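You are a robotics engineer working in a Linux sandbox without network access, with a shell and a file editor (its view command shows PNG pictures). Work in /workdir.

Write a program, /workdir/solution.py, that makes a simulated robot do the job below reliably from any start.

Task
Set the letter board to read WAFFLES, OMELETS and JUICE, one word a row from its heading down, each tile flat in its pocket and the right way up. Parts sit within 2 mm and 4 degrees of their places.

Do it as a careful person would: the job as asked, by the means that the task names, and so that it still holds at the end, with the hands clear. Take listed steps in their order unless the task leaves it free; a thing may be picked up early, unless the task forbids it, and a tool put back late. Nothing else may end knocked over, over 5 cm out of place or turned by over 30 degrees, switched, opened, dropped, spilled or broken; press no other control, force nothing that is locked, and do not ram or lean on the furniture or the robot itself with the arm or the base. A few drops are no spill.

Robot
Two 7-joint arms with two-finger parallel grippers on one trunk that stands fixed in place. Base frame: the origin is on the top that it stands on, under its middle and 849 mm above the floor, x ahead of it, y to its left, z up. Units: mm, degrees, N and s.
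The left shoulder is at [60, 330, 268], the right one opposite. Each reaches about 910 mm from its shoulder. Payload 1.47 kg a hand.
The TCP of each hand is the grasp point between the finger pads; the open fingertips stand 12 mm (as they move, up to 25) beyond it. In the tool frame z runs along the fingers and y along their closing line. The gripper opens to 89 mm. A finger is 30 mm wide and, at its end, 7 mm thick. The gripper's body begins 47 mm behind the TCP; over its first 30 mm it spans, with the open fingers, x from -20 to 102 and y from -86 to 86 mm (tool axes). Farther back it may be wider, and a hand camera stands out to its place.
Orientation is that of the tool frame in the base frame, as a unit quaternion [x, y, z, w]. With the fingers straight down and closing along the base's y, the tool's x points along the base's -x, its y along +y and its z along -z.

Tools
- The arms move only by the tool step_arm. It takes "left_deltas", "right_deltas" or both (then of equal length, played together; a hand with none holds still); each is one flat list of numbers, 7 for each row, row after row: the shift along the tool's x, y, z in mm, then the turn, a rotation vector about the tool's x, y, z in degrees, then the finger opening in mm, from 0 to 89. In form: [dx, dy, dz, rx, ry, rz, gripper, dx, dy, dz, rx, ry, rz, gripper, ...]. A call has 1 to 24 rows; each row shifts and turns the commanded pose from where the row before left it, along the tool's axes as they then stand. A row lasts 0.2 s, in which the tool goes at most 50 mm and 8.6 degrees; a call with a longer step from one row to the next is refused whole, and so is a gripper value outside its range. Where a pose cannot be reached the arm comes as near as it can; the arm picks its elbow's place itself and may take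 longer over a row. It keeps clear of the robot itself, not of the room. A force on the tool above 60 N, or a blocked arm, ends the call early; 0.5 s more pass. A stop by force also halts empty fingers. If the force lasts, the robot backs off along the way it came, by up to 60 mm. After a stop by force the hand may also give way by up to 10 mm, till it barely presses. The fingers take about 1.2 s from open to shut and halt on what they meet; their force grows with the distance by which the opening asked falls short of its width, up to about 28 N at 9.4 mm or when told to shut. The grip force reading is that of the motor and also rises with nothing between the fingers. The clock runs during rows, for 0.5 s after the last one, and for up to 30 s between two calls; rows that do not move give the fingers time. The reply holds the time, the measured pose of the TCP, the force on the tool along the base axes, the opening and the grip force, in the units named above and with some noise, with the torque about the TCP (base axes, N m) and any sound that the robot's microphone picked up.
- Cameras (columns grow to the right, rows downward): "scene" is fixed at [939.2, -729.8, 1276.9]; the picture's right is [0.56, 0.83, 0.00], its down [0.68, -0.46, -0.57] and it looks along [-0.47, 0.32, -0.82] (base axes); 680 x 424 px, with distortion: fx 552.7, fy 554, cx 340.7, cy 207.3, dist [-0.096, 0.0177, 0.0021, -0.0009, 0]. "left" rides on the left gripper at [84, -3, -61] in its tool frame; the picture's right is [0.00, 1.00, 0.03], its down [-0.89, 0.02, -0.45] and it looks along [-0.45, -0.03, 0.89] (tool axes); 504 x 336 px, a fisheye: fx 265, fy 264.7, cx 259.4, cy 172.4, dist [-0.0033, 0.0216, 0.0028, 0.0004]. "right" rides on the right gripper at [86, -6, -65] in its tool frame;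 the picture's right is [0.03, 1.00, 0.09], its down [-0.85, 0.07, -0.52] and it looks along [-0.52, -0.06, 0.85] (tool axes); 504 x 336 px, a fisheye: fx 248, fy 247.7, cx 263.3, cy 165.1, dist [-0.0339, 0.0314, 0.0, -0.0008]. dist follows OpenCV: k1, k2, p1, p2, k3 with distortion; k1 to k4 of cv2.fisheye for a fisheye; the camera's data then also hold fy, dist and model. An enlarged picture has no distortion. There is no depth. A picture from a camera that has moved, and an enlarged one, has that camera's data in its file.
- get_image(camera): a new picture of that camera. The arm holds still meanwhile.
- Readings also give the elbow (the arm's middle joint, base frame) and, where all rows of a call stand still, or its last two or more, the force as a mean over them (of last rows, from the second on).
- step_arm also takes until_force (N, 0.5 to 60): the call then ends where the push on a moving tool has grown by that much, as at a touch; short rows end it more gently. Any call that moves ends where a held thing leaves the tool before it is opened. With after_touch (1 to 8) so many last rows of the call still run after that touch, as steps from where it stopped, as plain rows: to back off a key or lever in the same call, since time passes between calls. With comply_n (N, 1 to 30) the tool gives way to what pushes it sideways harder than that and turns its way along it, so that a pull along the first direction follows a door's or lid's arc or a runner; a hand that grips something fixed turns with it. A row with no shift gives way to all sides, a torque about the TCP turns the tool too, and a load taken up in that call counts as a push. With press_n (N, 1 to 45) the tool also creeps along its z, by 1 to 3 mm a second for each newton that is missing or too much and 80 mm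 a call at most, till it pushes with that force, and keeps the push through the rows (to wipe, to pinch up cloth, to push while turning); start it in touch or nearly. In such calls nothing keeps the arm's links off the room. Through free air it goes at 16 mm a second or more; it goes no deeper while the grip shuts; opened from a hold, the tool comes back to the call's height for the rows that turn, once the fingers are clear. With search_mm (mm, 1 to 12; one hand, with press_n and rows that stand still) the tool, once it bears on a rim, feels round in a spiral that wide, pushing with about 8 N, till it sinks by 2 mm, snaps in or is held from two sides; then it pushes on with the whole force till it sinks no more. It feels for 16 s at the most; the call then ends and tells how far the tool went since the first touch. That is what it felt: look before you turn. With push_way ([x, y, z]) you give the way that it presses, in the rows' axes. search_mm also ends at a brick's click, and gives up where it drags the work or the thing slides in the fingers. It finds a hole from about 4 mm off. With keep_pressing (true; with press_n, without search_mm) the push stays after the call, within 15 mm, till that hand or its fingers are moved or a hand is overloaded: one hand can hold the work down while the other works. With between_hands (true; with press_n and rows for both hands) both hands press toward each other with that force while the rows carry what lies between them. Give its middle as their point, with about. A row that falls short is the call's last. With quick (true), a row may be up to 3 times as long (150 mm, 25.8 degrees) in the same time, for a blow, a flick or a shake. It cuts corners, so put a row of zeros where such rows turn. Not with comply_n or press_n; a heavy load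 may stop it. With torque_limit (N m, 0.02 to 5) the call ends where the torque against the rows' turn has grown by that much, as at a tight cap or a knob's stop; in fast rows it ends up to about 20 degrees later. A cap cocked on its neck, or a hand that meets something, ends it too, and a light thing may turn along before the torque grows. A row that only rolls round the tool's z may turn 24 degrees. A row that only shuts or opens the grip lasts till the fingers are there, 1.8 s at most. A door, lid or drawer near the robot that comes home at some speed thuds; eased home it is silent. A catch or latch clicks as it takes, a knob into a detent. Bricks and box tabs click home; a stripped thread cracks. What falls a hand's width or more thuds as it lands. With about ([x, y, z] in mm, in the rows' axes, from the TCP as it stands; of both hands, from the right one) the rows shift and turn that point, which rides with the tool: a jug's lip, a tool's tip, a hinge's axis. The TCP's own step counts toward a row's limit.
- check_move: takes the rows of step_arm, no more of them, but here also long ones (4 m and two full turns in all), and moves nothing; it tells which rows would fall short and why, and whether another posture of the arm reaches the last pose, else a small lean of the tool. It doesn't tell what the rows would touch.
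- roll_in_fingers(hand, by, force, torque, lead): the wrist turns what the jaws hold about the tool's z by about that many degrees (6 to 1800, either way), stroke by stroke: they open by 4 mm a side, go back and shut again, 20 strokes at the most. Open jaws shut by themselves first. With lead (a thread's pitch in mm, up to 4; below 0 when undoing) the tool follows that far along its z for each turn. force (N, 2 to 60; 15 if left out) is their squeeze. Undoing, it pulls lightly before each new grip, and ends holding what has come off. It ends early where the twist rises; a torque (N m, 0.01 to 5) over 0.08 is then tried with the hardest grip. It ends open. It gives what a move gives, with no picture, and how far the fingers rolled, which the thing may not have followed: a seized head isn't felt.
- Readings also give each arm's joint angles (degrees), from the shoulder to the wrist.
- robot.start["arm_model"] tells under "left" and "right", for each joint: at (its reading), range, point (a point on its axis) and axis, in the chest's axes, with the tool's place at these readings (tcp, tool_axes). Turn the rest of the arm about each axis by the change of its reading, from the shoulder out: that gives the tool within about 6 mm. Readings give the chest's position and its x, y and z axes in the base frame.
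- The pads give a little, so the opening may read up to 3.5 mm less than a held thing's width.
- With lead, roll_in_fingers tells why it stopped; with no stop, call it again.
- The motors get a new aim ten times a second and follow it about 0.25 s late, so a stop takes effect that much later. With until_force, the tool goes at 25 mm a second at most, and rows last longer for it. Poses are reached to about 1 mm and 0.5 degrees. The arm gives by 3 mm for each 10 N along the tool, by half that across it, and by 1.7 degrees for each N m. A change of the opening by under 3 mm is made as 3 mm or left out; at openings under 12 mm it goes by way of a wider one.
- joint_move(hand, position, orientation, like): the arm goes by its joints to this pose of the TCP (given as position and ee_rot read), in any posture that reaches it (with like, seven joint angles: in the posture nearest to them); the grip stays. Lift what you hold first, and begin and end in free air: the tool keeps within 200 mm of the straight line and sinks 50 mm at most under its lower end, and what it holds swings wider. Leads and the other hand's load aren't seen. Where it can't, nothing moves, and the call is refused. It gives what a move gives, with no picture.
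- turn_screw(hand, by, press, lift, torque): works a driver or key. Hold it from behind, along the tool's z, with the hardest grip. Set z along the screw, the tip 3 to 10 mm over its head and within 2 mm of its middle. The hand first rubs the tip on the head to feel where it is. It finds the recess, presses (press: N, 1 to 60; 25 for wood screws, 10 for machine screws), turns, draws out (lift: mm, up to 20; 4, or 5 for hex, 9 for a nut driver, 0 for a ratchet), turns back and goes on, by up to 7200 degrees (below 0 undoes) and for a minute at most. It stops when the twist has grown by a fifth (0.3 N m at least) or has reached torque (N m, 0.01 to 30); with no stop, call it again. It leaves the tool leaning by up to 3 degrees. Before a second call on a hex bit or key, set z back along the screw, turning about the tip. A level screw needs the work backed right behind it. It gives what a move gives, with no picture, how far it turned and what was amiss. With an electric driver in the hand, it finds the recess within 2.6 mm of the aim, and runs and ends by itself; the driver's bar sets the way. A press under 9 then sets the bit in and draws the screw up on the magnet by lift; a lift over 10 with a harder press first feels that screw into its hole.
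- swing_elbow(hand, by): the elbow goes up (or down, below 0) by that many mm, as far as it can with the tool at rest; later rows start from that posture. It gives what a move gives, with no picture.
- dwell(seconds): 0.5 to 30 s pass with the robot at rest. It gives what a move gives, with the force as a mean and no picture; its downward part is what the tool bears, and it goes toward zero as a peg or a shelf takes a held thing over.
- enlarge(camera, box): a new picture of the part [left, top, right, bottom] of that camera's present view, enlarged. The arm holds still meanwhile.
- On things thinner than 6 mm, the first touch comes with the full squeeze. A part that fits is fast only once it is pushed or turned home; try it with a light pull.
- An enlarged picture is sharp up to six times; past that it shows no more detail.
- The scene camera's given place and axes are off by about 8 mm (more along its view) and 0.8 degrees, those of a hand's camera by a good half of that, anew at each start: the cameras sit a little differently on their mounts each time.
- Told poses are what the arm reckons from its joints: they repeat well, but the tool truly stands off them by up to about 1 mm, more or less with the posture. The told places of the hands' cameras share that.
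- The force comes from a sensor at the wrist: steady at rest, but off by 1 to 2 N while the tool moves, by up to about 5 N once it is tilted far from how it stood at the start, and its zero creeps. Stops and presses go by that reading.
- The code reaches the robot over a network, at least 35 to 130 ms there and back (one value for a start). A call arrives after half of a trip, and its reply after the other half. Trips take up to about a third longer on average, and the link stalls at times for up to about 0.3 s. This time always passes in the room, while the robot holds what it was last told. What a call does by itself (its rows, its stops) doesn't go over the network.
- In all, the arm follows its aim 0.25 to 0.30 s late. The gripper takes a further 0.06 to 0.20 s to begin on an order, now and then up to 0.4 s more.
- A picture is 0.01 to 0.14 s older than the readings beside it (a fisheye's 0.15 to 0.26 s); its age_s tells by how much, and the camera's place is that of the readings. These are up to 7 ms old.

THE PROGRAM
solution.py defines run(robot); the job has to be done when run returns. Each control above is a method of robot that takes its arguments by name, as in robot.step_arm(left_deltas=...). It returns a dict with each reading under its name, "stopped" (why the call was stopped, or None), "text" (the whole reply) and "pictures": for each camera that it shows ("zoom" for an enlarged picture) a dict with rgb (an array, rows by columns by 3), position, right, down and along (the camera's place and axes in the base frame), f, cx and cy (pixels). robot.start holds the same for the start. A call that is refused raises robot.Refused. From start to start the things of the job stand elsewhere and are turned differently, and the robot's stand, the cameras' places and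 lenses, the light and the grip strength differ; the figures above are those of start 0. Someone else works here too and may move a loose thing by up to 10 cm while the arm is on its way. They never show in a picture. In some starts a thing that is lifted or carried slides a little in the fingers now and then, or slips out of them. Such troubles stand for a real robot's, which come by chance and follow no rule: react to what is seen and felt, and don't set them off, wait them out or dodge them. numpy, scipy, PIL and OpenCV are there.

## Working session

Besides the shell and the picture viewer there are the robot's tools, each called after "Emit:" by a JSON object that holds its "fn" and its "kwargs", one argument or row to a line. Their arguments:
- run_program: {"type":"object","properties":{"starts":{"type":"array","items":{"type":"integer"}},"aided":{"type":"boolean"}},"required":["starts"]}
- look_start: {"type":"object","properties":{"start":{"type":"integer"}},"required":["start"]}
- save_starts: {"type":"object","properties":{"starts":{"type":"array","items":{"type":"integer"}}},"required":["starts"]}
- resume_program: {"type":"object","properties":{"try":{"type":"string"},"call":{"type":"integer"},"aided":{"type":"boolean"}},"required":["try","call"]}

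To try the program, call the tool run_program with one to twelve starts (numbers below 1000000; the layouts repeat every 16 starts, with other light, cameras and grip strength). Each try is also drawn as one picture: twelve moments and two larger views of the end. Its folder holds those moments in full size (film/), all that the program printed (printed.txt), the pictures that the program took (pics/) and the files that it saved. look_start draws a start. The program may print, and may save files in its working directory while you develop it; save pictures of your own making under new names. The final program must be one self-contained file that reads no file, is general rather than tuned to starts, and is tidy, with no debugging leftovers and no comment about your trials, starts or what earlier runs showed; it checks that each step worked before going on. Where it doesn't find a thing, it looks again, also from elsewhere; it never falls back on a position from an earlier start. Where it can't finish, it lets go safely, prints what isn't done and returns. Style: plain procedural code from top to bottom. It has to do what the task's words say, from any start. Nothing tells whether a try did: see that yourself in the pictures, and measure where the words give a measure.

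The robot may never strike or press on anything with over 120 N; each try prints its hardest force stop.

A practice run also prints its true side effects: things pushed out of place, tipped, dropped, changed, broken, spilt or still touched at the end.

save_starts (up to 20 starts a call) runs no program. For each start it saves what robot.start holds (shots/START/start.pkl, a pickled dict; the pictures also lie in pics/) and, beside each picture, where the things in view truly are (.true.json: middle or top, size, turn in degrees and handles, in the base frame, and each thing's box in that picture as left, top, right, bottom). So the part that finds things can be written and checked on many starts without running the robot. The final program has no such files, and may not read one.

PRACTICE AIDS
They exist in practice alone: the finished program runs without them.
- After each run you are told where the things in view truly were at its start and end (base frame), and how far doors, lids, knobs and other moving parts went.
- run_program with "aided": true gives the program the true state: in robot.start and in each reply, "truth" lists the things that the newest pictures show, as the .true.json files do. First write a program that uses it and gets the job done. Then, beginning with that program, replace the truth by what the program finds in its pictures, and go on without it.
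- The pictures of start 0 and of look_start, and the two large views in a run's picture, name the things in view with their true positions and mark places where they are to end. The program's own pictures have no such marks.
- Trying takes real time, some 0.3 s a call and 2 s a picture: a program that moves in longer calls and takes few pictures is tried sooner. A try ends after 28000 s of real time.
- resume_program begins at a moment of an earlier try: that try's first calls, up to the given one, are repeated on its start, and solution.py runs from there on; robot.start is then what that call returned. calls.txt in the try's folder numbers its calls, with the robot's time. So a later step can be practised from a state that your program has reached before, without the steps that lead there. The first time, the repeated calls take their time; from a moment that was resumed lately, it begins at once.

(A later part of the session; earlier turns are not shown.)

```bash
cd /workdir && cat src/04_space.py; cat src/07_job.py
```

```text
# ---------------------------------------------------------------- what is in the way
# A relief holds the height of whatever stands on each cell of the work area.

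def flat_relief(height, cell):
    return np.full(np.round((WORK_HIGH - WORK_LOW) / cell).astype(int), height, np.float32)


def cells_of(relief, points):
    spots = np.round((points[..., :2] - WORK_LOW) / (WORK_HIGH - WORK_LOW) * relief.shape).astype(np.int32)
    return np.clip(spots, 0, np.array(relief.shape, np.int32) - 1)


def stamp(relief, points, height):
    """Writes a height over the convex hull of the points."""
    cv2.fillConvexPoly(relief, cv2.convexHull(np.ascontiguousarray(cells_of(relief, points)[:, ::-1])), float(height))


def depth_in(relief, points):
    """How far the points lie under the relief's surface."""
    spots = cells_of(relief, points)
    return relief[spots[..., 0], spots[..., 1]] - points[..., 2]


def disc(radius):
    return cv2.getStructuringElement(cv2.MORPH_ELLIPSE, (2 * radius + 1,) * 2)


def ground_relief(without=None):
    """The relief of the table, the board and the tiles, with a small margin round each."""
    ground = flat_relief(job.table, 1.0)
    stamp(ground, corners_of(job.board, BOARD * job.scale + 4), job.board[2, 3] - 1.5)
    faces = [corners_of(pocket_frame(index, job.board), TILE * job.scale + 3) for index in job.seated]
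    faces += [corners_of(tile.pose, tile_size(tile.lie)[:2] + 3) for tile in job.tiles if tile is not without]
    for corners in sorted(faces, key=lambda corners: corners[:, 2].max()):
        stamp(ground, corners, corners[:, 2].max())
    return ground


def judge_table(views, places, work):
    """Lays the views flat on the table and tells where each shows bare table (below 0) or something else (above 0).

    Returns these verdicts with their cameras' places, the extent of the table's top, and where that is bare.
    """
    around = cv2.dilate(work, disc(16)) > cv2.dilate(work, disc(5))
    eyes, looks, glaring = [], [], []
    for view in views:
        flat = sample(view.rgb, project(view, places.reshape(*work.shape, 3)))
        shades = np.log(cv2.GaussianBlur(flat + np.float32(10), (0, 0), 0.7))
        tints = np.dstack([shades[..., ::2] - shades[..., 1:2], shades[..., 1]])
        shown = ~hidden(view, places, finger_boxes(view)).reshape(work.shape)
        shown = cv2.morphologyEx(shown.astype(np.uint8), cv2.MORPH_OPEN, disc(12)) > 0
        if np.sum(shown & around) > 500:
            eyes.append(eye_of(view)[:3, 3])
            looks.append(np.ma.array(tints - np.median(tints[shown & around], axis=0), mask=np.dstack([~shown] * 3)))
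            glaring.append(cv2.dilate(cv2.erode(shades.max(axis=2), disc(2)), disc(5)) > np.log(225))
    looks = np.ma.stack(looks)
    shown = ~looks.mask[..., 0]
    bare = shown & (length(looks.data / [0.075, 0.06, 0.9]) < 1)
    # Patches of sunlight glare, and lie at the same place in every view.
    steady = shown & (length((looks - np.ma.median(looks, axis=0)).data / [0.07, 0.05, 0.25]) < 1)
    sunlit = steady & ~bare & glaring & (2 * steady.sum(axis=0) > shown.sum(axis=0))
    mostly_bare = (2 * bare.sum(axis=0) > shown.sum(axis=0)).astype(np.uint8)
    _, patches = cv2.connectedComponents(cv2.morphologyEx(mostly_bare, cv2.MORPH_OPEN, disc(2)))
    free = np.isin(patches, patches[around]) & (patches > 0) | (cv2.dilate(work, disc(4)) > 0)
    top = np.zeros_like(work)
    stamp(top, places[free.ravel()], 1)
    top = cv2.erode(top, disc(3))
    verdicts = (shown & ~bare & ~sunlit) * (top > cv2.dilate(work, disc(2))) - 2.5 * bare - 1.5 * sunlit
    return list(zip(eyes, verdicts.astype(np.float32))), top, free


def map_table(views, board):
    """Maps the other things on the table by carving away all space through which bare table is seen.

    Also lists the bare spots where a tile can be put down. board is the board's frame in these views.
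    """
    cell = 4.0
    places = lattice(*(np.arange(low, high, cell) for low, high in zip(WORK_LOW, WORK_HIGH)), [job.table])
    work = flat_relief(0, cell)
    for pose, size in [(board, BOARD), *((tile.pose, TILE) for tile in job.tiles)]:
        stamp(work, corners_of(pose, size * job.scale), 1)
    verdicts, top, free = judge_table(views, places, work)
    robot_gaps = robot_gap(places[:, None]).reshape(work.shape)
    suspect = (top > cv2.dilate(work, disc(4))) & (robot_gaps > 90)
    standing, heights = np.zeros(work.shape, bool), flat_relief(0, cell)
    for height in np.arange(20, TALLEST, 10):
        votes = flat_relief(0, cell)
        for eye, verdict in verdicts:
            ratio = (eye[2] - job.table) / max(eye[2] - job.table - height, 1)
            column, row = (1 - ratio) * (eye[1::-1] - WORK_LOW[::-1]) / cell
            votes += cv2.warpAffine(verdict, np.array([[ratio, 0, column], [0, ratio, row]]), work.shape[::-1],
                                    flags=cv2.INTER_LINEAR | cv2.WARP_INVERSE_MAP)
        standing = suspect & (standing & (votes >= 0) | (votes >= 2) & (height <= 60))
        heights[standing] = min(1.1 * height + 20, TALLEST)
    heights = cv2.dilate(heights, disc(5)) * (1 - cv2.dilate(work, disc(7)))
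    job.obstacles = heights + np.float32(job.table)
    job.tabletop = cv2.dilate(top, disc(10)) > 0
    roomy = cv2.erode(free.astype(np.uint8), disc(9)) * cv2.erode(top, disc(10)) > 0
    roomy &= (cv2.dilate(heights, disc(12)) < 50) & (robot_gaps > 100)
    job.spots = places.reshape(*work.shape, 3)[::5, ::5][roomy[::5, ::5]]


def on_table(place):
    return job.tabletop[tuple(cells_of(job.tabletop, place))]


def free_spots(ground, room):
    """The bare spots with that much room to the board and the tiles, those closest to the board first."""
    around = DISC[::9] * room / length(DISC).max() + (0, 0, 3)
    spots = job.spots[depth_in(ground, job.spots[:, None] + around).max(axis=1) < 0]
    return spots[np.argsort(length(spots - job.board[:3, 3]))]


# Points on the gripper's links, camera bracket, plug box, body and wrist, in the tool frame.
HAND_BODY = np.vstack([lattice([-20, 0, 20], np.linspace(-82, 82, 8), [-47, -77]),
                       lattice([42, 64, 86, 106], [-20, 0, 20], [-48, -90]),
                       lattice([-62, -42], [-12, 12], [-70, -125]),
                       lattice([-42, 0, 42], [-60, -20, 20, 60], [-77, -150]),
                       lattice([-32, 0, 32], [-32, 0, 32], [-195, -240, -290])])


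def hand_points(opening, reach):
    section = ((0, reach), (7, reach), (8.5, reach - 10), (11, reach - 20), (20, -15), (40, -32))
    fingers = [(x, side * (opening / 2 + out), z) for x in np.linspace(-15, 15, 5) for side in (-1, 1) for out, z in section]
    return np.vstack([fingers, HAND_BODY])


def points_at(stances, points):
    return points @ np.swapaxes(tool_turns(stances), -1, -2) + stances[..., None, :3]


def robot_gap(points):
    """The least distance of each set of points from the arms' pedestals and from the mast between them."""
    pedestal = np.interp(points[..., 2], [0, 3, 20, 28, 150, 200], [65, 58, 58, 52, 52, 98])
    mast = np.interp(points[..., 2], [45, 55, 110, 130], [46, 14, 14, 6])
    gaps = [length(points[..., :2] - shoulder[:2]) - pedestal for shoulder in job.shoulder.values()]
    return np.min([*gaps, length(points[..., :2]) - mast], axis=(0, -1))


def hindrance(points, ground):
    """A cost for each set of points that grows as it runs into the ground, other things or the robot."""
    return (150 * np.sqrt(np.sum(depth_in(ground, points) > 0, axis=-1))
            + 25 * np.sqrt(np.sum(depth_in(job.obstacles, points) > 0, axis=-1))
            + 0.5 * np.maximum(22 - robot_gap(points), 0) ** 2)


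def wrist_of(stances):
    return stances[..., :3] - WRIST_BEHIND * tool_turns(stances)[..., 2]


def strain(hand, stances):
    """A cost for stances at which the arm is stretched or folded too far, or its wrist is wound up or too low."""
    along, wrist = tool_turns(stances)[..., 2], wrist_of(stances)
    ahead = np.sum((wrist - job.shoulder[hand]) * along, axis=-1)
    span = np.hypot(ahead, length(wrist - job.shoulder[hand] - ahead[..., None] * along) - WRIST_ASIDE)
    twist = np.abs(stances[..., 3] - bearing(hand, wrist))
    too_low = depth_in(job.obstacles, wrist) + 45 + WRIST_ASIDE * length(along[..., :2]) > 0
    return 8 * np.abs(span - np.clip(span, *WRIST_SPAN)) + 3 * np.maximum(twist - 155, 0) + 60 * too_low


# ---------------------------------------------------------------- travelling

def routes(hand, goal, opening):
    """Ways to a stance that lead over or round everything known, the easiest first."""
    start = job.aim[hand]
    if length((goal - start)[:3]) < 30 and length((goal - start)[3:]) < 20:
        return [[start, at_height(goal, max(start[2], goal[2])), goal]]
    points = hand_points(opening, finger_reach(0))
    if job.load and job.load.hand == hand:
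        points = np.vstack([points, carried(job.load.pose, tile_points(job.load.grip.lie))])
    detours = lattice(*[np.linspace(-210, 210, 7)] * 2, [0, 0.5, 1])
    bends = start + (goal - start) * detours[:, 2:]
    bends[:, :3] = (start + goal)[:3] / 2 + detours * [1, 1, 0]
    sloping = np.concatenate([np.linspace(start, bends, 12, endpoint=False, axis=1),
                              np.linspace(bends, goal, 13, axis=1)], axis=1)
    paths = np.concatenate([sloping, sloping])
    paths[:len(sloping), :, 2] = max(start[2], goal[2])
    heights = paths[..., 2].mean(axis=1)      # an empty hand keeps high, while a tile is carried low
    swept = points_at(paths.reshape(-1, 6), points).reshape(*paths.shape[:2], -1, 3)
    lifts = np.maximum(depth_in(ground_relief(), swept), depth_in(job.obstacles, swept)).max(axis=2) + HEADROOM
    lifts = ndimage.maximum_filter1d(np.maximum(lifts, 0), 7, axis=1)[:, ::3]
    paths, swept = paths[:, ::3], swept[:, ::3]
    paths[..., 2] += lifts
    swept[..., 2] += lifts[..., None]
    costs = (length(np.diff(paths[..., :3], axis=1)).sum(axis=1) + 2 * lifts.max(axis=1)
             + strain(hand, paths.reshape(-1, 6)).reshape(lifts.shape).sum(axis=1)
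             + 0.2 * np.sum(np.maximum(40 - robot_gap(swept), 0) ** 2, axis=1)
             + 20 * np.tile(np.abs(detours[:, 2] - 0.5), 2) + (2 if job.load else -2) * heights)
    return [[*paths[index], goal] for index in np.argsort(costs)[[0, 2, 5, 10, 18, 30]]]


def follow(hand, route, opening):
    """Goes up, across and down along a route. Tells why it didn't arrive, or None if it did."""
    stopped = move(hand, route[0]) if route[0][2] > job.aim[hand][2] + 1 else None
    stopped = stopped or move(hand, *route[1:-1], opening=opening, stride=25 if job.load else 45, rests=0)
    return stopped or move(hand, route[-1], stride=30, rests=2)


def travel(hand, goal, opening=None):
    """Takes the hand to a stance by a clear way, and tells whether it got there."""
    opening = job.opening[hand] if opening is None else opening
    for route in routes(hand, goal, opening):
        if can_follow(hand, route, opening):
            return not follow(hand, route, opening)
    return False


def rise(hand):
    """Takes the hand up to the clear height, drawing it in or out to where the arm is at ease."""
    now = job.aim[hand]
    if now[2] < HIGH - 5:
        radius = length(now[:2] - job.shoulder[hand][:2])
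        top = polar_stance(hand, SIDE[hand] * bearing(hand, now), np.clip(radius, 330, 600), HIGH)
        top[3] = now[3]
        move(hand, top)


def park(hand):
    """Puts the hand high on its own side, with the elbow up and the wrist untwisted."""
    rest = polar_stance(hand, 35, 400, HIGH + 60)
    if length(job.aim[hand] - rest) < 5:
        return
    if job.aim[hand][2] < HIGH - 5 and not travel(hand, rest):
        rise(hand)
    try:
        command("joint_move", hand=hand, position=rest[:3].tolist(), like=[-35, -25, 0, 114, 0, 91, 0],
                orientation=Rotation.from_matrix(tool_turns(rest)).as_quat().tolist())
        job.aim[hand] = rest if length(stance_now(hand) - rest) < 3 else stance_now(hand)
    except job.robot.Refused:
        travel(hand, rest)


def elbow_lean(hand):
    """How far the elbow stands aside from the upright plane through the shoulder and the wrist."""
    plane = flat_frame(job.shoulder[hand], bearing(hand, wrist_of(job.aim[hand])))
    return abs(within(plane, job.reading[hand + "_elbow"])[1])


def mend_posture(hand):
    """Swings a sagging elbow up again, and sets an arm anew whose shoulder or wrist has turned over."""
    if elbow_lean(hand) > 60:
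        with contextlib.suppress(job.robot.Refused):
            command("swing_elbow", hand=hand, by=200)
        job.aim[hand] = stance_now(hand)
    if elbow_lean(hand) > 130 or np.abs(job.reading[hand + "_joint angles"])[[2, 4]].max() > 110:
        park(hand)


def take_turn(hand):
    """Gets the other hand out of the way."""
    park("left" if hand == "right" else "right")
    job.hand = hand


# ---------------------------------------------------------------- the job

def begin(robot):
    job.robot, job.reading, job.chance = robot, dict(robot.start), np.random.default_rng(0)
    job.shoulder = {hand: np.add(robot.start["chest position"], robot.start["arm_model"][hand]["point"][0])
                    for hand in SIDE}
    job.aim = {hand: stance_now(hand) for hand in SIDE}
    job.opening = {hand: 89.0 for hand in SIDE}
    job.lens = {hand: as_view(hand, robot.start["pictures"][hand]) for hand in SIDE}
    job.bracket = {hand: np.linalg.inv(measured(hand)) @ job.lens[hand].told for hand in SIDE}
    job.mount = {hand: np.eye(4) for hand in SIDE}
    job.hand, job.calibrated, job.load = "left", [], None
    job.tiles, job.seated, job.setbacks, job.tries = [], set(), [], collections.Counter()
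    # Until the survey has measured them: a board of the usual size somewhere ahead, and tall things everywhere.
    job.scale, job.thick, job.table = 1.0, 14.0, -5.0
    job.board, job.board_moved = frame(place=(400, 0, job.table + PANEL_HEIGHT * job.thick)), False
    job.missed_at = job.board[:3, 3]
    job.obstacles, job.spots = flat_relief(TALLEST, 4.0), np.zeros((0, 3))


def handle(tile):
    """Takes a tile into its pocket if that can be done at once, or else turns it over or lays it somewhere better."""
    seated = len(job.seated)
    mend_posture(job.hand)
    plan = aim_at(tile)
    if plan and pick_up(plan) and plan.pocket is not None:
        seat_tile(plan.hand, plan.pocket)
    if holding():
        put_down(job.load.hand)
    job.tries[tile.letter] = 0 if len(job.seated) > seated else job.tries[tile.letter] + 1


def set_tiles():
    """Does whatever is most needed next, till the board is finished and checked or nothing helps."""
    job.grips, not_found, fruitless = list_grips(), 0, 0
    for _ in range(6 * len(POCKETS)):
        if job.board_moved:
            find_board()
        job.tiles = [tile for tile in job.tiles if open_pockets(tile.letter) or not tile.letter and missing_letters()]
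        if len(job.seated) == len(POCKETS):
            if check_board():
                return
        elif tiles_lacking() > not_found or not job.tiles:
            seek_tiles()
            not_found = tiles_lacking()
            fruitless += not_found > 0
            if fruitless > 4:
                raise RuntimeError(f"no tile is to be seen for {missing_letters()}")
        else:
            handle(next_tile(job.tiles))
    raise RuntimeError("too many tries failed")


def run(robot):
    begin(robot)
    try:
        for hand in SIDE:
            rise(hand)
        for hand in sorted(SIDE, key=lambda hand: -SIDE[hand] * job.aim[hand][1]):
            park(hand)
        survey()
        set_tiles()
        print("The board reads", ", ".join(WORDS))
    except (RuntimeError, robot.Refused) as trouble:
        empty = " ".join(letter for index, (letter, _, _) in enumerate(POCKETS) if index not in job.seated)
        print(f"Not finished, as {trouble}. Letters not set: {empty}")
    if holding():
        put_down(job.load.hand)
    park(job.hand)
```

```bash
cd /workdir && cat src/05_finding.py
```

```text
# ---------------------------------------------------------------- finding things

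# Stances for looking over the table, as (degrees outward, distance from the shoulder, pitch).
OUTLOOKS = ((65, 280, 0), (25, 480, 40), (5, 400, 0), (-10, 520, 35), (-35, 500, 35), (-50, 280, 0))
# Stances for calibrating a camera, as (shift along the rows, height over the board, twist).
CALIBRATION = ((0, 260, 0), (-50, 200, -120), (40, 110, -100), (0, 90, 0), (-40, 110, 100), (50, 200, 120))


def distance_to(hand, place):
    return length(np.asarray(place)[..., :2] - job.shoulder[hand][:2])


def board_hand():
    return min(job.calibrated or SIDE, key=lambda hand: distance_to(hand, job.board[:3, 3]))


def overhead(hand, place, height):
    """An upright stance over a place, or as near to that as the arm is at ease."""
    nearest, farthest = (np.interp(height, [100, HIGH], limits) for limits in ([195, 280], [690, 560]))
    return polar_stance(hand, SIDE[hand] * bearing(hand, place), np.clip(distance_to(hand, place), nearest, farthest), height)


def outlooks(near=None):
    """Takes a hand to one stance for looking over the table after another, and yields that hand.

    When something is sought near a place, the looks begin there and come from new angles each time.
    """
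    stances = [(hand, polar_stance(hand, outward, radius, HIGH, pitch)) for hand in SIDE for outward, radius, pitch in OUTLOOKS]
    if near is not None:
        stances.sort(key=lambda pair: (pair[0] != job.hand, length(pair[1][:2] - near[:2])))
        stances = [(job.hand, overhead(job.hand, near, height)) for height in (190, HIGH)] + stances
        stances = [(hand, stance + job.chance.uniform(-1, 1, 6) * [20, 20, 0, 30, 0, 0]) for hand, stance in stances]
    for hand, stance in stances:
        take_turn(hand)
        if travel(hand, stance, NARROW):
            yield hand


def refit_board(view, span, spread):
    """Renews the board's frame from a view, and tells whether it is still about where it was."""
    boxes = [tile_box(tile.pose, tile.lie) for tile in job.tiles]
    if job.load:
        boxes.append(tile_box(measured(job.load.hand) @ job.load.pose))
    fit = fit_board(view, job.board, job.scale, span, spread, boxes)
    if fit.share > 0.55:
        job.board = flat_frame(fit.pose[:3, 3], yaw_of(fit.pose))
    return fit.share > 0.55


def sight_board(hand, around, span=0):
    """Measures the board in a wide look round a frame, from where the hand is."""
    size = 2.2 * (measured(hand)[2, 3] - job.board[2, 3] + 55)
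    return refit_board(close_up(hand, corners_of(around, (size, size))), span, [3, 3, 2, 0.3, 0.3, 1])


def seek_board():
    """Finds roughly where the board has gone."""
    for hand in outlooks(job.board[:3, 3]):
        fit = spot_board(snapshot(hand), job.board[2, 3], job.scale)
        if fit:
            turn = wrap(yaw_of(fit.pose) - yaw_of(job.board))
            if len(job.seated) > len(POCKETS) / 2:      # too few pockets show to tell the way round
                turn = wrap(2 * turn) / 2
            job.board = flat_frame((*fit.pose[:2, 3], job.board[2, 3]), yaw_of(job.board) + turn)
            return


def find_board():
    """Measures the board from above, after seeking it if it has been moved."""
    for _ in range(4):
        hand = board_hand()
        take_turn(hand)
        if travel(hand, overhead(hand, job.board[:3, 3], 190), NARROW) and sight_board(hand, job.board, span=14):
            job.board_moved = False
            return
        seek_board()
    raise RuntimeError("the board is no longer to be seen")


def feel(hand, place, yaw):
    """The height of the surface at a place, by a light touch of the fingertips from above, or None."""
    heading = bearing(hand, place)
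    stance = np.array([*place, heading + wrap(2 * (yaw - heading)) / 2, 0, 0])
    if move(hand, raised(stance, 70), raised(stance, 45), opening=NARROW):
        return None
    touched = move(hand, raised(stance, 8), stride=2, until_force=4)
    height = measured(hand)[2, 3] - finger_reach(NARROW)
    move(hand, raised(stance, 100), rests=2)
    return height if touched else None


def calibrate(hand):
    """Finds the camera's mount and the board's frame and scale, by several looks and a touch. Tells if it could."""
    take_turn(hand)
    middle, height, fits = overhead(hand, job.board[:3, 3], HIGH), job.board[2, 3], []
    if not travel(hand, middle, NARROW):
        return False
    for along, above, twist in CALIBRATION:
        move(hand, at_height(middle, height + above) + [*job.board[:2, 0] * along, 0, twist, 0, 0], rests=3)
        box = np.tile(job.lens[hand].rgb.shape[1::-1], 2) * [0.26, 0.03, 0.74, 0.75]
        fit = fit_board(enlarged(hand, box), job.board, job.scale, 18, [10, 10, 15, 1, 1, 3])
        if fit.share > 0.5:
            fits.append(fit)
            if solve_mount(hand, fits, height, 10) > 3:
                return False
        elif not fits:
            return False
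    if len(fits) < len(CALIBRATION) - 1:
        return False
    height = feel(hand, job.board[:3, 3], yaw_of(job.board) + 45)
    return height is not None and sight_board(hand, job.board) and solve_mount(hand, fits, height, 0.1) < 3


def calibrate_hands():
    for hand in sorted(SIDE, key=lambda hand: -distance_to(hand, job.board[:3, 3])):
        for _ in range(3):
            if distance_to(hand, job.board[:3, 3]) > 690:
                break
            before = job.mount[hand], job.board, job.scale
            if calibrate(hand):
                job.calibrated.append(hand)
                break
            job.mount[hand], job.board, job.scale = before
            seek_board()
    if not job.calibrated:
        raise RuntimeError("the board could not be measured")


def measure_thickness():
    """Touches the table near the board: the panel's height over it tells how thick the tiles are."""
    ground, points = ground_relief(), hand_points(NARROW, finger_reach(NARROW))
    for room, hand in itertools.product((55, 32), job.calibrated[::-1]):
        stances = [overhead(hand, spot, spot[2] + 30) for spot in free_spots(ground, room) if 220 < distance_to(hand, spot) < 650]
        for stance in [stance for stance in stances if hindrance(points_at(stance, points), ground) == 0][:24:8]:
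            take_turn(hand)
            height = feel(hand, (*stance[:2], job.table), stance[3]) if travel(hand, raised(stance, 60), NARROW) else None
            if height is not None and 9.5 < (job.board[2, 3] - height) / PANEL_HEIGHT < 19.5:
                job.table, job.thick = height, (job.board[2, 3] - height) / PANEL_HEIGHT
                return
    raise RuntimeError("the table's height could not be felt")


def sits_in(tile, index):
    """Whether a closely seen tile is the right one for a pocket and lies flat and upright in it."""
    offset = np.linalg.inv(pocket_frame(index, job.board)) @ tile.pose
    turn = wrap(2 * yaw_of(offset)) / 2 if tile.letter in REVERSIBLE else yaw_of(offset)
    return (tile.letter == POCKETS[index][0] and length(offset[:2, 3]) < 3 and abs(turn) < 4
            and offset[2, 3] < 0.65 * POCKET_DEPTH * job.thick and tilt_of(offset) < 2.5)


def forget(tiles):
    job.tiles = [tile for tile in job.tiles if all(tile is not other for other in tiles)]


def notice(view, height):
    """Takes the tiles that a picture shows into the records. Returns the pockets that it shows to be rightly filled."""
    filled = set()
    for tile in read_tiles(view, height):
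        def apart(pose):
            return length(on_level(view, project(view, tile.pose[:3, 3]), pose[2, 3]) - pose[:3, 3])

        close = tile.zoom > CLOSE_ZOOM and tile.match > 0.93
        tile.trust = 2 if close else tile.match + 0.1 * (view.camera in job.calibrated)
        index = min(range(len(POCKETS)), key=lambda index: apart(pocket_frame(index, job.board)))
        earlier = [other for other in job.tiles if apart(other.pose) < 24 * job.scale or apart(other.pose) < 45
                   and other.letter == tile.letter and abs(wrap(yaw_of(other.pose) - yaw_of(tile.pose))) < 6
                   and min(tile.trust, other.trust) < 1]
        if close and sits_in(tile, index):
            filled.add(index)
            forget(earlier)
        elif index in job.seated and apart(pocket_frame(index, job.board)) < (8 if tile.trust > 1 else 25) and (
                tile.letter == POCKETS[index][0] or tile.match < 0.95):
            continue
        elif all(tile.trust >= other.trust for other in earlier):
            if tilt_of(tile.pose) < 4 or not close:
                tile.pose = flat_frame(tile.pose[:3, 3], yaw_of(tile.pose))
            forget(earlier)
            job.tiles.append(tile)
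    job.seated |= filled
    return filled


def open_pockets(letter):
    return [index for index, pocket in enumerate(POCKETS) if pocket[0] == letter and index not in job.seated]


def missing_letters():
    """The letters that are still wanted more often than they are known to lie about."""
    return "".join(letter * (len(open_pockets(letter)) - sum(tile.letter == letter for tile in job.tiles)) for letter in INK)


def tiles_lacking():
    """How many of the missing letters no known blank can account for."""
    return max(len(missing_letters()) - sum(not tile.letter for tile in job.tiles), 0)


def notice_blanks(view):
    """Records as many overturned tiles from a picture as are lacking, first those near where one was missed."""
    for blank in sorted(read_blanks(view), key=lambda blank: length(blank.pose[:2, 3] - job.missed_at[:2])):
        place = blank.pose[:3, 3]
        known = any(length(tile.pose[:2, 3] - place[:2]) < 20 for tile in job.tiles if not tile.letter)
        if tiles_lacking() and not known and on_table(place):
            job.tiles.append(blank)


def seek_tiles():
    """Looks for the missing tiles, first where one was last missed."""
    for hand in outlooks(job.missed_at):
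        views = sweep(hand)
        for view, height in itertools.product(views, (job.table, job.board[2, 3])):
            notice(view, height + job.thick)
        for view in views:
            if tiles_lacking():
                notice_blanks(view)
        if not tiles_lacking():
            return


def look_at(hand, tile):
    """Renews a tile's record from a close look. Returns the new record, or None if the tile isn't loose there."""
    forget([tile])
    place = job.missed_at = tile.pose[:3, 3]
    view = close_up(hand, corners_of(tile.pose, (95, 95)))
    for change in (0, 1, -1, 2):
        notice(view, place[2] + change * job.thick)
        if change == 2 and tiles_lacking():
            notice_blanks(view)
        found = [other for other in job.tiles if other.letter == tile.letter and length(other.pose[:2, 3] - place[:2]) < 27]
        if found:
            return found[-1]
    return None


def look_down_on(blank):
    """Renews a blank's record from straight above, where none of its sides shows. Returns it, or None."""
    place = blank.pose[:3, 3]
    hands = sorted(SIDE, key=lambda hand: distance_to(hand, place) - 200 * (hand in job.calibrated) - 150 * (hand == job.hand))
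    for hand, twist in itertools.product(hands, (0, 75, -75, 150, -150)):
        stance = np.array([*place, bearing(hand, place) + twist, 20, 0])
        stance[:3] += (0, 0, 150) - tool_turns(stance) @ job.bracket[hand][:3, 3]
        if strain(hand, stance) + hindrance(points_at(stance, HAND_BODY), ground_relief()) < 100:
            take_turn(hand)
            if travel(hand, stance, 70):
                seen = look_at(hand, blank)
                if seen and seen.pose[:3, 0] @ blank.pose[:3, 0] < 0:
                    seen.pose = seen.pose @ flat_frame((0, 0, 0), 180)
                return seen
    forget([blank])
    return None


def inspect(hand, index, size):
    """Looks closely at a pocket, which stays on record as filled only if it is seen to be."""
    job.seated.discard(index)
    pocket = pocket_frame(index, job.board)
    job.missed_at = pocket[:3, 3]
    filled = notice(close_up(hand, corners_of(pocket, (size, size))), pocket[2, 3])
    job.board_moved |= index not in filled
    return filled


def check_board():
    """Looks over the finished board again, and tells whether every tile still sits rightly."""
    find_board()
    hand, unchecked = board_hand(), set(job.seated)
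    while unchecked:
        index = min(unchecked, key=lambda index: length(np.subtract(POCKETS[index][1:], (0, -16))))
        if travel(hand, overhead(hand, pocket_frame(index, job.board)[:3, 3], job.board[2, 3] + 85), NARROW):
            unchecked -= inspect(hand, index, 130)
        unchecked.discard(index)
    return len(job.seated) == len(POCKETS)


def survey():
    """Looks over the table, calibrates the hands' cameras on the board, and records the tiles and what is in the way."""
    for attempt in range(3):
        wide, zoomed = [], []
        for hand in outlooks(job.missed_at if attempt else None):
            wide.append(snapshot(hand))
            zoomed += sweep(hand)
        fits = [fit for fit in (spot_board(view, job.board[2, 3]) for view in wide) if fit]
        if fits:
            break
    else:
        raise RuntimeError("the board is not to be seen")
    first = max(fits, key=lambda fit: fit.share * zoom_at(fit.view, fit.pose[:3, 3]))
    job.board, job.scale = first.pose, first.scale
    job.thick *= job.scale
    calibrate_hands()
    job.table = job.board[2, 3] - PANEL_HEIGHT * job.thick
    for view in zoomed:
        notice(view, job.table + job.thick)
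    map_table(wide, (spot_board(first.view, job.board[2, 3], job.scale) or first).pose)
    measure_thickness()
```

```bash
cd /workdir && cat src/06_handling.py; cat dev/debug.py
```

```text
# ---------------------------------------------------------------- choosing a grip

REGRIP_COST = 130     # of putting a tile down to take it anew, in the units of the other costs


def new_grip(tool, span, play, cost, seats=False, upper=np.eye(4), lie=FLAT):
    """A way to hold a tile: the tool's frame in the tile's, and which face will be up when it is laid down."""
    return SimpleNamespace(tool=tool, width=span, opening=span + play, cost=cost + 3 * (13 - play), seats=seats,
                           held=np.linalg.inv(tool) @ upper, lie=lie,
                           points=carried(tool, hand_points(span + play, finger_reach(span))).astype(np.float32))


def list_grips():
    """All ways to hold a flat tile: by its ends, sides or corners, leaning, off centre, deep or shallow."""
    width, height = TILE * job.scale
    slant = np.degrees(np.arctan2(width, height))
    across = np.hypot(width, height)
    # Heading, width between the fingers, length of the gripped sides and cost of each way to close on a tile.
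    ways = ((0, height, width, 0), (90, width, height, 40), (slant, across, 8, 90), (-slant, across, 8, 90))
    shallow, deep = (1 - POCKET_DEPTH) * job.thick, job.thick - 2
    grips = []
    for (heading, span, side, cost), half_turn, pitch, shift, depth, play in itertools.product(
            ways, (0, 180), (0, 15, -15, 30, -30, 45, 58), (0, 4, -4, 8, -8, 12, -12, 16, -16), (shallow, deep), (13, 6)):
        turn, reach = tool_turns((0, 0, 0, heading + half_turn, pitch, 0)), finger_reach(span)
        pad = lattice(np.arange(-15, 16), [0], reach - np.arange(20)) @ turn.T
        contact = turn @ (-15 * np.clip(pitch / 40, -1, 1), 0, reach)
        place = carried(flat_frame((0, 0, 0), heading), (shift, 0, -depth)) - (*contact[:2], pad[:, 2].min())
        area = np.sum(((pad + place)[:, 2] < 0) & (length((pad + place)[:, :2]) < side / 2))
        if area > 35 and (depth == deep or side > 10 and 0 <= pitch <= 30 and area > 70):
            cost += 1.2 * abs(pitch) + 1.5 * abs(shift) + 2500 / area
            grips.append(new_grip(frame(turn, place), span, play, cost, seats=depth == shallow))
    return sorted(grips, key=lambda grip: grip.cost)


def turning_grips(lie):
    """Ways to hold a blank aslant, so that it can be laid down again after a quarter turn."""
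    sides = {0: 0, 180: 0, 90: 30, 270: 30} if lie == FLAT else {0: 0, 180: 200}
    grips = []
    for (heading, cost), (half_turn, pitch), play in itertools.product(sides.items(), ((0, -30), (180, 60)), (13, 6)):
        order = (lie[1], lie[0], lie[2]) if heading % 180 else lie
        run, span, height = tile_size(order)
        turn, side = tool_turns((0, 0, 0, half_turn, pitch, 0)), flat_frame((0, 0, 0), heading)
        # The fingertips' corners stay 2 mm clear of the face that it lies on, and of the one that it will lie on.
        tip = (15 - run / 2, 0, 9.5 - min(height, 26))
        grips.append(new_grip(side @ frame(turn, tip - turn[:, 2] * finger_reach(span)), span, play,
                              cost + pitch / 3 - REGRIP_COST, upper=side @ nudge([run / 2, 0, -height / 2, 0, 90, 0]),
                              lie=order[::-1]))
    return grips


def grips_for(tile):
    return ([] if tile.letter else turning_grips(tile.lie)) + (job.grips if tile.lie == FLAT else [])


def rate_grips(tile, grips):
    """Plans for taking a tile with either hand and any of the grips, each with its cost and, if it fits, a pocket."""
    ground = ground_relief(without=tile)
    tools, points = np.array([grip.tool for grip in grips]), np.array([grip.points for grip in grips])
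    seats = np.array([grip.seats for grip in grips])
    taking = np.array([grip.cost for grip in grips]) + hindrance(carried(tile.pose, points), ground)
    for setback in job.setbacks:
        offsets = np.linalg.inv(setback) @ tile.pose @ tools
        alike = np.trace(offsets[:, :3, :3], axis1=1, axis2=2) > 2.85
        taking += (length(offsets[:, :3, 3]) < 45) * (40 + 70 * alike)
    room = lattice(*[np.linspace(-0.5, 0.5, 4)] * 2, [-0.3]) * tile_size()
    pockets = {index: pocket_frame(index, job.board) for index in open_pockets(tile.letter)}
    placing = {index: hindrance(carried(pocket, points[seats]), ground)
               + 1000 * (depth_in(ground, carried(pocket, room)).max() > 0)
               for index, pocket in pockets.items()}
    plans = []
    for hand in SIDE:
        stances = stance_of(hand, tile.pose @ tools)
        onward = np.full((1 + len(pockets), len(grips)), np.inf)
        onward[0] = REGRIP_COST + 150 * (hand not in job.calibrated)
        if hand in job.calibrated:
            for row, index in enumerate(pockets, 1):
                onward[row, seats] = placing[index] + 3 * strain(hand, stance_of(hand, pockets[index] @ tools[seats]))
        way = stances - job.aim[hand]
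        costs = taking + strain(hand, stances) + onward.min(axis=0) + 0.04 * (length(way[:, :3]) + length(way[:, 3:]))
        plans += [SimpleNamespace(tile=tile, hand=hand, grip=grip, stance=stance, cost=cost, pocket=[None, *pockets][choice])
                  for grip, stance, cost, choice in zip(grips, stances, costs, onward.argmin(axis=0))]
    return plans


def next_tile(tiles):
    """The tile to deal with first: one that lies on something else, or else the one that is easiest to take."""
    def urgency(tile):
        ease = min(plan.cost for plan in rate_grips(tile, grips_for(tile)[:60]))
        return ease - 30 * np.clip(tile.pose[2, 3] - job.table - job.thick - 4, 0, 20) + 25 * job.tries[tile.letter] ** 2

    return min(tiles, key=urgency)


def backed_off(stance, height=55.0):
    """A stance on the line along which the hand goes down to a tile, and up again."""
    way = (0, 0, 8) - 3 * tool_turns(stance)[:, 2]
    return stance + np.append(way * height / way[2], [0, 0, 0])


def approach(tile, all_the_way):
    """Brings a hand over a tile, for the best grip that the arm can get to, or over. Returns that plan, or None."""
    plans = rate_grips(tile, grips_for(tile))
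    for _ in range(70):
        plan = min(plans, key=lambda plan: plan.cost)
        hand, opening = plan.hand, plan.grip.opening
        take_turn(hand)
        for route in routes(hand, backed_off(plan.stance), opening)[::3]:
            if can_follow(hand, route + [plan.stance] * all_the_way, opening):
                if not follow(hand, route, opening):
                    return plan
                break
        for other in plans:
            other.cost += 20 * (other.hand == hand and length((other.stance - plan.stance)[3:]) < 1)
        plan.cost = np.inf
    job.setbacks.append(tile.pose)
    park(job.hand)
    return None


# ---------------------------------------------------------------- taking and placing a tile

def holding():
    """Whether the fingers still hold their tile. A lost one will be sought where the hand is."""
    if job.load and job.reading[job.load.hand + "_gripper_width"] < job.load.grip.width - 6:
        job.missed_at, job.load = measured(job.load.hand)[:3, 3], None
    return job.load is not None


def aim_at(tile):
    """Looks at a tile closely and brings a hand over it. Returns the plan for taking it, or None."""
    if not tile.letter:
        tile = look_down_on(tile)
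        return tile and approach(tile, all_the_way=True)
    first = approach(tile, all_the_way=False)
    tile = first and look_at(first.hand, tile)
    plan = tile and approach(tile, all_the_way=True)
    if plan and (plan.hand != first.hand or length(plan.stance - first.stance) > 20):
        plan.tile = look_at(plan.hand, tile)
        if not plan.tile or length(plan.tile.pose[:2, 3] - tile.pose[:2, 3]) > 2.5:
            job.setbacks.append(tool_frame(first.stance))
            return None
    return plan


def pick_up(plan):
    """Grips the tile and lifts it, and tells whether it is in the fingers."""
    hand, grip = plan.hand, plan.grip
    if move(hand, plan.stance, stride=4, until_force=6):
        move(hand, raised(job.aim[hand], 1.5))
    deep_enough = stance_now(hand)[2] < plan.stance[2] + 4.5
    if not deep_enough or abs(set_fingers(hand, grip.width - 10) - grip.width) > 4:
        job.setbacks.append(tool_frame(plan.stance))
        set_fingers(hand, grip.opening)
        move(hand, backed_off(plan.stance), stride=15, rests=2)
        if plan.tile.letter:
            look_at(hand, plan.tile)
        return False
    forget([plan.tile])
    job.load = SimpleNamespace(hand=hand, letter=plan.tile.letter, pose=grip.held, grip=grip)
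    move(hand, backed_off(plan.stance, job.thick + 6), stride=8)
    return holding()


def measure_load(view):
    """Sees how the tile sits in the fingers, and tells whether that is still near enough to how it was taken."""
    expected = measured(job.load.hand) @ job.load.pose
    for tile in read_tiles(view, expected[2, 3]):
        if tile.letter in REVERSIBLE and abs(wrap(yaw_of(tile.pose) - yaw_of(expected))) > 90:
            tile = fit_tile(view, brightness(view), tile.letter, tile.pose @ flat_frame((0, 0, 0), 180), CLOSE_SPREAD)
        offset = np.linalg.inv(expected) @ tile.pose
        if tile.letter == job.load.letter and length(offset[:3, 3]) < 12 and max(tilt_of(offset), abs(yaw_of(offset))) < 12:
            job.load.pose = job.load.pose @ offset
            return True
    return False


def line_up(hand, target):
    """Brings the held tile exactly to a frame. Each move ends a little off, so the hand comes anew till it is right."""
    stance = stance_near(hand, target @ np.linalg.inv(job.load.pose))
    underside = frame(place=(0, 0, -job.thick))
    for attempt in range(8):
        aside = job.chance.choice([-1, 1], 6) * [2, 2, 0, 1, 0, 0]
        if move(hand, at_height(stance, job.aim[hand][2]) + aside) or move(hand, stance, stride=5, until_force=6):
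            return False
        miss = corners_of(measured(hand) @ job.load.pose @ underside, TILE) - corners_of(target @ underside, TILE)
        if np.abs(miss @ target[:3, :2]).max() < 0.3 + 0.04 * attempt:
            break
    return True


def let_go(hand):
    set_fingers(hand, job.load.grip.opening)
    job.load = None
    move(hand, backed_off(job.aim[hand]), stride=15, rests=2)
    job.aim[hand] = stance_now(hand)


def sink_into(hand, pocket):
    """Lowers the lined-up tile, feeling round for the pocket if it lands on the rim. Tells whether it is in."""
    seat_height = (pocket @ np.linalg.inv(job.load.pose))[2, 3]
    half_in = seat_height + 0.55 * POCKET_DEPTH * job.thick
    move(hand, at_height(job.aim[hand], seat_height - 3), stride=1.5, until_force=4)
    if holding() and half_in < stance_now(hand)[2] < half_in + 5:
        command("step_arm", **{hand + "_deltas": [0, 0, 0, 0, 0, 0, job.opening[hand]] * 2},
                press_n=5, search_mm=1.5, push_way=(-measured(hand)[2, :3]).tolist())
        job.aim[hand] = stance_now(hand)
    return holding() and stance_now(hand)[2] < half_in


def seat_tile(hand, index):
    """Sets the held tile into its pocket and lets go. Where it doesn't go in, it is measured and tried anew."""
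    for _ in range(4):
        # The tile waits a little short of the pocket, so that the camera sees both.
        pocket = pocket_frame(index, job.board)
        hover = raised(stance_of(hand, pocket @ np.linalg.inv(job.load.pose)), job.thick + HEADROOM + 1)
        hover[:3] -= 25 * job.scale * flat_frame((0, 0, 0), hover[3])[:3, 0]
        if not (travel(hand, hover) and holding()):
            return
        view = close_up(hand, np.vstack([corners_of(pose, (58, 58)) for pose in (pocket, measured(hand) @ job.load.pose)]))
        if not measure_load(view):
            return
        if not sight_board(hand, pocket):
            job.board_moved = True
            return
        refit_board(view, 0, [1, 1, 0.3, 0.02, 0.02, 0.1])
        pocket = pocket_frame(index, job.board)
        if not (line_up(hand, pocket @ frame(place=(0, 0, (1 - POCKET_DEPTH) * job.thick + 2))) and holding()):
            return
        if sink_into(hand, pocket):
            let_go(hand)
            inspect(hand, index, 90)
        if not holding():
            return
        move(hand, at_height(job.aim[hand], hover[2]), stride=10)


def remoteness(hand, places):
    """How far the places lie outside the zone in front of the robot in which this arm moves freely."""
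    return np.maximum(np.abs(distance_to(hand, places) - 440) - 150, 0) + np.maximum(170 - places[..., 0], 0)


def put_down(hand):
    """Lays the held tile on a bare spot where it is easy to take, or else on what is beneath it."""
    ground, now, load = ground_relief(), job.aim[hand], job.load
    spots = next((spots for spots in (free_spots(ground, room) for room in (60, 45)) if len(spots) > 20), free_spots(ground, 32))
    poses = np.array([flat_frame(spot + (0, 0, tile_size(load.grip.lie)[2]), yaw)
                      for spot in spots[:500] for yaw in np.arange(0, 360, 40) + job.chance.uniform(0, 40)]).reshape(-1, 4, 4)
    if len(poses):
        stances = stance_of(hand, poses @ np.linalg.inv(load.pose))
        costs = (hindrance(points_at(raised(stances, 3), hand_points(load.grip.opening, finger_reach(0))), ground)
                 + strain(hand, stances) + 0.1 * (length((stances - now)[:, :3]) + length((stances - now)[:, 3:]))
                 + remoteness(board_hand(), poses[:, :3, 3]) + 0.5 * remoteness(hand, wrist_of(stances)))
        for choice in np.argsort(costs)[:200:10]:
            if not holding() or travel(hand, backed_off(stances[choice], job.thick + 6)):
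                break
    if holding():
        over_table = carried(measured(hand) @ load.pose, tile_points(load.grip.lie))[:, 2].min() - job.table
        move(hand, raised(job.aim[hand], -over_table - 5), stride=3, until_force=4)
    if holding():
        pose = measured(hand) @ load.pose
        job.tiles.append(SimpleNamespace(letter=load.letter, pose=flat_frame(pose[:3, 3], yaw_of(pose)), lie=load.grip.lie, trust=0))
        let_go(hand)


# ======== development logging
import pickle,time,traceback
np.set_printoptions(suppress=True,linewidth=220,precision=2)
_T0=time.time(); _LOG=[]; _N={'check':0,'nope':0}
def _p(*a): print(f"[{job.reading['time']:.0f}s/{time.time()-_T0:.0f}]",*a,flush=True)
def _d(D): return np.r_[D[:3,3],Rotation.from_matrix(D[:3,:3]).as_rotvec(degrees=True)]
def _wrap(name,after,before=None):
    f=globals()[name]
    def g(*a,**k):
        c=before(*a,**k) if before else None
        r=f(*a,**k); after(r,c,*a,**k); return r
    globals()[name]=g
def _cf(r,c,*a): _N['check']+=1; _N['nope']+=not r
_wrap('can_follow',_cf)
def _mv(r,c,hand,*st,**k):
    if r and not ('until_force' in k and 'as was asked' in r): _p('MOVE STOP',hand,r[:150],'goal',st[-1],'now',stance_now(hand),job.reading[hand+'_joint angles'],job.reading[hand+'_gripper_width'])
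    if k.get('stride')==1.5: _p('  insert dz',round(stance_now(hand)[2]-st[-1][2]-3,2),'drift',(stance_now(hand)-c)[[0,1,3]],'RIM' if stance_now(hand)[2]-st[-1][2]-3>.55*POCKET_DEPTH*job.thick else '',_d(np.linalg.inv(_N['target'])@measured(hand)@job.load.pose))
    if k.get('stride')==4 and r: _p('  PICK TOUCH',stance_now(hand)-st[-1],job.reading[hand+'_ft_force'])
    _N['moves']=_N.get('moves',0)+1
_wrap('move',_mv,lambda hand,*a,**k:stance_now(hand))
_wrap('travel',lambda r,c,hand,goal,*a:r or _p('TRAVEL FAIL',hand,goal,job.aim[hand]))
_wrap('follow',lambda r,c,hand,route,op:(max(s[2] for s in route)>max(c[2],route[-1][2])+15) and _p('  lifted',hand,np.array([s[2] for s in route]).round(),'LOAD' if job.load else ''),lambda hand,*a:job.aim[hand])
_wrap('solve_mount',lambda r,c,hand,fits,h,d:_p(' mount',hand,len(fits),round(fits[-1].share,2),round(r,2),_d(job.mount[hand]),_d(job.board),round(job.scale,4)))
_wrap('calibrate',lambda r,c,hand:r or _p('CALIBRATION FAIL',hand))
_wrap('feel',lambda r,c,hand,p,y:_p(' feel',hand,p,r))
_wrap('seek_board',lambda r,c:_p('SEEK BOARD',_d(job.board)))
_wrap('find_board',lambda r,c:_p('find board',_d(job.board)))
_wrap('seek_tiles',lambda r,c:_p('SEEK TILES',c,'->',missing_letters(),[(t.letter,_d(t.pose).round()) for t in job.tiles if t.letter in c]),lambda:missing_letters())
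def _fb(r,c,*a): _N['fit']=r
_wrap('fit_board',_fb)
_wrap('refit_board',lambda r,c,v,span,sp:_p(('  board' if r else '  BOARD LOST') if sp[0]>1 else ('  pocket' if r else '  POCKET LOST'),round(_N['fit'].share,2),len(getattr(_N['fit'],'points',[])),_d(np.linalg.inv(c)@_N['fit'].pose)),lambda *a,**k:job.board)
def _sv(r,c):
    _p('survey',len(job.tiles),'missing',missing_letters(),'thick',round(job.thick,2),'table',round(job.table,2),'spots',len(job.spots),job.calibrated)
    _LOG.append(('survey',{k:v for k,v in vars(job).items() if k in('board','scale','thick','table','mount','bracket','tiles','obstacles','spots','calibrated','shoulder')})); _LOG[-1]=pickle.loads(pickle.dumps(_LOG[-1]))
_wrap('survey',_sv)
_wrap('map_table',lambda r,c,views,board:_LOG.append(('wide',views,board)))
def _ap(r,c,tile,all_the_way):
    if not r: _p('APPROACH FAIL',tile.letter,_d(tile.pose))
    elif all_the_way or _N['nope']>c: _p('take' if all_the_way else ' over',tile.letter,_d(tile.pose).round(1),r.hand,'grip',stance_of(r.hand,r.grip.tool).round(),round(r.grip.width),round(r.grip.opening),'pocket',r.pocket,'cost',round(r.cost),'nope',_N['nope']-c,np.round(job.reading[r.hand+'_joint angles']))
_wrap('approach',_ap,lambda *a,**k:_N['nope'])
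def _la(r,c,hand,tile):
    if not r: _p('TILE NOT THERE',tile.letter,_d(tile.pose))
    else: _LOG.append(('look',hand,r,measured(hand),_N['view']))
_wrap('look_at',_la)
def _cu(r,c,*a): _N['view']=r
_wrap('close_up',_cu)
_wrap('pick_up',lambda r,c,plan:r or _p('PICK FAIL',plan.tile.letter,job.reading[job.hand+'_gripper_width']))
_wrap('aim_at',lambda r,c,tile:r or _p('AIM FAIL',tile.letter))
_wrap('look_down_on',lambda r,c,b:_p('BLANK',b.lie,_d(b.pose),'->',r and (r.lie,_d(r.pose),round(r.share,2),round(r.zoom,1))))
def _cm(r,c,control,**k):
    if 'search_mm' in k: _p('  SEARCH',round(job.reading['time']-c[1],1),stance_now(job.hand)-c[0],job.reading[job.hand+'_ft_force'],r and r[30:130])
_wrap('command',_cm,lambda *a,**k:(stance_now(job.hand),job.reading['time']))
_wrap('sink_into',lambda r,c,*a:r or _p('  NOT SUNK'))
_wrap('measure_load',lambda r,c,v:_p('  held' if r else '  HELD BAD',_d(np.linalg.inv(c)@job.load.pose),v.opening),lambda v:job.load.pose)
def _lu(r,c,hand,target): _N['target']=target; _N['tries']=(_N['moves']-c)//2
_wrap('line_up',_lu,lambda *a:_N['moves'])
def _si(r,c,tile,index):
    if index==_N.get('index'):
        _p('  seated' if r else '  NOT SEATED',index,tile.letter,round(tile.match,3),_d(np.linalg.inv(pocket_frame(index,job.board))@tile.pose),'tries',_N.get('tries'),'side',round(wrap(job.aim[job.hand][3]-yaw_of(job.board))))
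_wrap('sits_in',_si)
_wrap('inspect',lambda r,c,hand,index,size:(_N.pop('index'),index in r or _p('INSPECT FAIL',index)),lambda hand,index,size:_N.update(index=index))
_wrap('put_down',lambda r,c,hand:_p('PUT DOWN',hand,job.aim[hand]))
_wrap('holding',lambda r,c:c and not r and _p('DROPPED',c.letter,job.missed_at),lambda:job.load)
_wrap('mend_posture',lambda r,c,hand:c[0]>60 and _p(' elbow',round(c[0]),'->',round(elbow_lean(hand)),c[1],job.reading[hand+'_elbow'],stance_now(hand)-c[2],np.round(job.reading[hand+'_joint angles']),job.reading['stopped']),lambda hand:(elbow_lean(hand),job.reading[hand+'_elbow'],stance_now(hand)))
_run=run
def run(robot):
    _LOG.append(('truth',robot.start.get('truth')))
    try: _run(robot)
    except Exception: traceback.print_exc(); print('CRASH')
    _p('end',len(job.seated),_N['check'],'checks'); pickle.dump(_LOG,open('log.pkl','wb')); print(' '*2500)
```

```bash
cd /workdir && sed -n '/\[9[4-9][0-9]s/,$p' runs/023_start106/printed.txt | cut -c1-230 | head -120
```

```text
[941s/1195]   lifted left [47. 47. 47. 47. 47. 47. 47. 68. 68. 47.] LOAD
[946s/1200] PUT DOWN left [265.5  108.9   83.2  -61.97 -30.1   -0.09]
[953s/1206] take O [ 260.2  119.    10.5   -0.    -0.  -151.8] left grip [ 0.  0. 16.  0. -0.  0.] 35 48 pocket 7 cost 13 nope 0 [  36.  -20.   12.  164.    7.   36. -110.]
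[968s/1221]   held [-0.26  0.13 -0.45  0.1  -0.01 -0.  ] 34.8
[968s/1222]   board 0.9 106 [ 0.87 -0.19  0.24  0.03  0.02  0.01]
[968s/1222]   pocket 0.92 36 [-0.08 -0.03  0.01  0.   -0.   -0.  ]
[976s/1231]   insert dz 0.37 drift [0.1 0.4 0. ]  [-0.58  0.09 -9.39  0.1  -0.01 -0.08]
[980s/1234]   seated 7 O 0.994 [-0.41  0.22  0.19  0.04 -0.11 -0.05] tries 3 side 0
[986s/1240]   board 0.94 135 [-0.72  0.56  0.07  0.07 -0.2   0.04]
[986s/1240] find board [265.31 393.07  12.13   0.     0.   -76.81]
[991s/1244]   seated 10 L 0.996 [ 0.09  0.43  0.5   0.21 -0.08 -0.03] tries 3 side 94
[993s/1247] INSPECT FAIL 16
[997s/1250] INSPECT FAIL 15
[1000s/1254]   seated 12 T 0.995 [-0.46  0.25  0.16  0.06  0.06 -0.05] tries 3 side 73
[1004s/1258]   seated 1 A 0.996 [ 0.08 -0.19  0.31  0.2  -0.   -0.23] tries 3 side 110
[1010s/1263]   board 0.79 174 [ 0.47 -0.53 -0.57  0.05 -0.06 -0.04]
[1010s/1263] find board [264.91 392.5   11.57   0.     0.   -76.86]
[1025s/1291] SEEK TILES I ->  [('I', array([202., 379.,  23.,   0.,   0., -77.]))]
[1030s/1294]  elbow 93 -> 58 [-15.8, 174.0, 510.1] [-40.9, 200.0, 516.1] [-0.2   0.3  -0.1   0.51 -0.11  0.04] [-49. -44.  11. 132.   7.  90.   1.] None
[1038s/1301] TILE NOT THERE U [192.61 415.98  20.42   0.     0.   -76.61]
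[1038s/1301] AIM FAIL U
[1044s/1307]   board 0.93 135 [-0.51  0.09  0.51  0.05 -0.13  0.02]
[1044s/1307] find board [264.88 393.02  12.08   0.     0.   -76.83]
[1049s/1311]   seated 10 L 0.996 [-0.11  0.74  0.5   0.16 -0.1  -0.01] tries 3 side 94
[1051s/1313] INSPECT FAIL 16
[1055s/1317] INSPECT FAIL 15
[1059s/1321]   seated 12 T 0.995 [-0.4   0.7   0.17  0.05  0.06 -0.01] tries 3 side 73
[1062s/1325]   seated 1 A 0.996 [ 0.03 -0.    0.28  0.15 -0.08 -0.23] tries 3 side 110
[1068s/1330]   board 0.78 173 [ 0.19  0.07  0.41  0.06 -0.13  0.02]
[1068s/1330] find board [264.99 392.86  12.49   0.     0.   -76.81]
[1071s/1339] SEEK TILES I ->  [('I', array([195., 372.,  11.,   0.,   0., -78.]))]
[1081s/1346] TILE NOT THERE I [194.74 371.57  11.4    0.     0.   -77.97]
[1081s/1346] AIM FAIL I
[1087s/1351]   board 0.93 135 [-0.26 -0.15 -0.51  0.07 -0.09 -0.01]
[1087s/1351] find board [264.78 393.07  11.98   0.     0.   -76.81]
[1092s/1355]   seated 10 L 0.996 [ 0.01  0.76  0.63  0.15 -0.1  -0.04] tries 3 side 94
[1094s/1358] INSPECT FAIL 16
[1098s/1362] INSPECT FAIL 15
[1101s/1365]   seated 12 T 0.995 [-0.31  0.6   0.27  0.02  0.06 -0.04] tries 3 side 73
[1105s/1369]   seated 1 A 0.996 [ 0.23  0.05  0.5   0.18 -0.03 -0.22] tries 3 side 110
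[1110s/1373]   board 0.78 174 [ 0.3   0.08  0.3   0.04 -0.11 -0.02]
[1110s/1373] find board [264.93 392.8   12.27   0.     0.   -76.83]
[1114s/1383] SEEK TILES I ->  [('I', array([196., 372.,  12.,   0.,   0., -78.]))]
[1118s/1385]  elbow 65 -> 23 [-17.0, 197.0, 523.2] [-43.0, 230.1, 529.1] [ 0.    0.1  -0.1   0.15 -0.1   0.05] [-42. -39.   7. 157.   5.  62.  15.] None
[1127s/1392] TILE NOT THERE U [191.28 416.09  19.43   0.     0.   -76.87]
[1127s/1392] AIM FAIL U
[1128s/1393]  elbow 187 -> 44 [-154.0, 314.0, 473.9] [-28.9, 242.9, 537.9] [-0.7  -0.3  -0.3  -0.01 -0.16  0.02] [ -50.  -34.  -14.  171.   13.   66. -145.] None
[1132s/1397] TILE NOT THERE I [195.65 372.08  12.18   0.     0.   -77.71]
[1132s/1397] AIM FAIL I
[1138s/1403]   board 0.96 135 [-0.13  0.43 -0.2   0.04 -0.15  0.01]
[1138s/1403] find board [265.31 393.02  12.08   0.     0.   -76.82]
[1143s/1407]   seated 10 L 0.995 [-0.03  0.31  0.6   0.19 -0.09 -0.04] tries 3 side 94
[1146s/1410] INSPECT FAIL 16
[1149s/1414] INSPECT FAIL 15
[1153s/1417]   seated 12 T 0.995 [-0.43  0.16  0.18  0.05  0.01 -0.01] tries 3 side 73
[1157s/1421]   seated 1 A 0.995 [ 0.02 -0.47  0.2   0.16 -0.09 -0.25] tries 3 side 110
The board reads WAFFLES, OMELETS, JUICE
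[1164s/1426] end 19 133 checks
                                                                                                                                                                                                                                      
```

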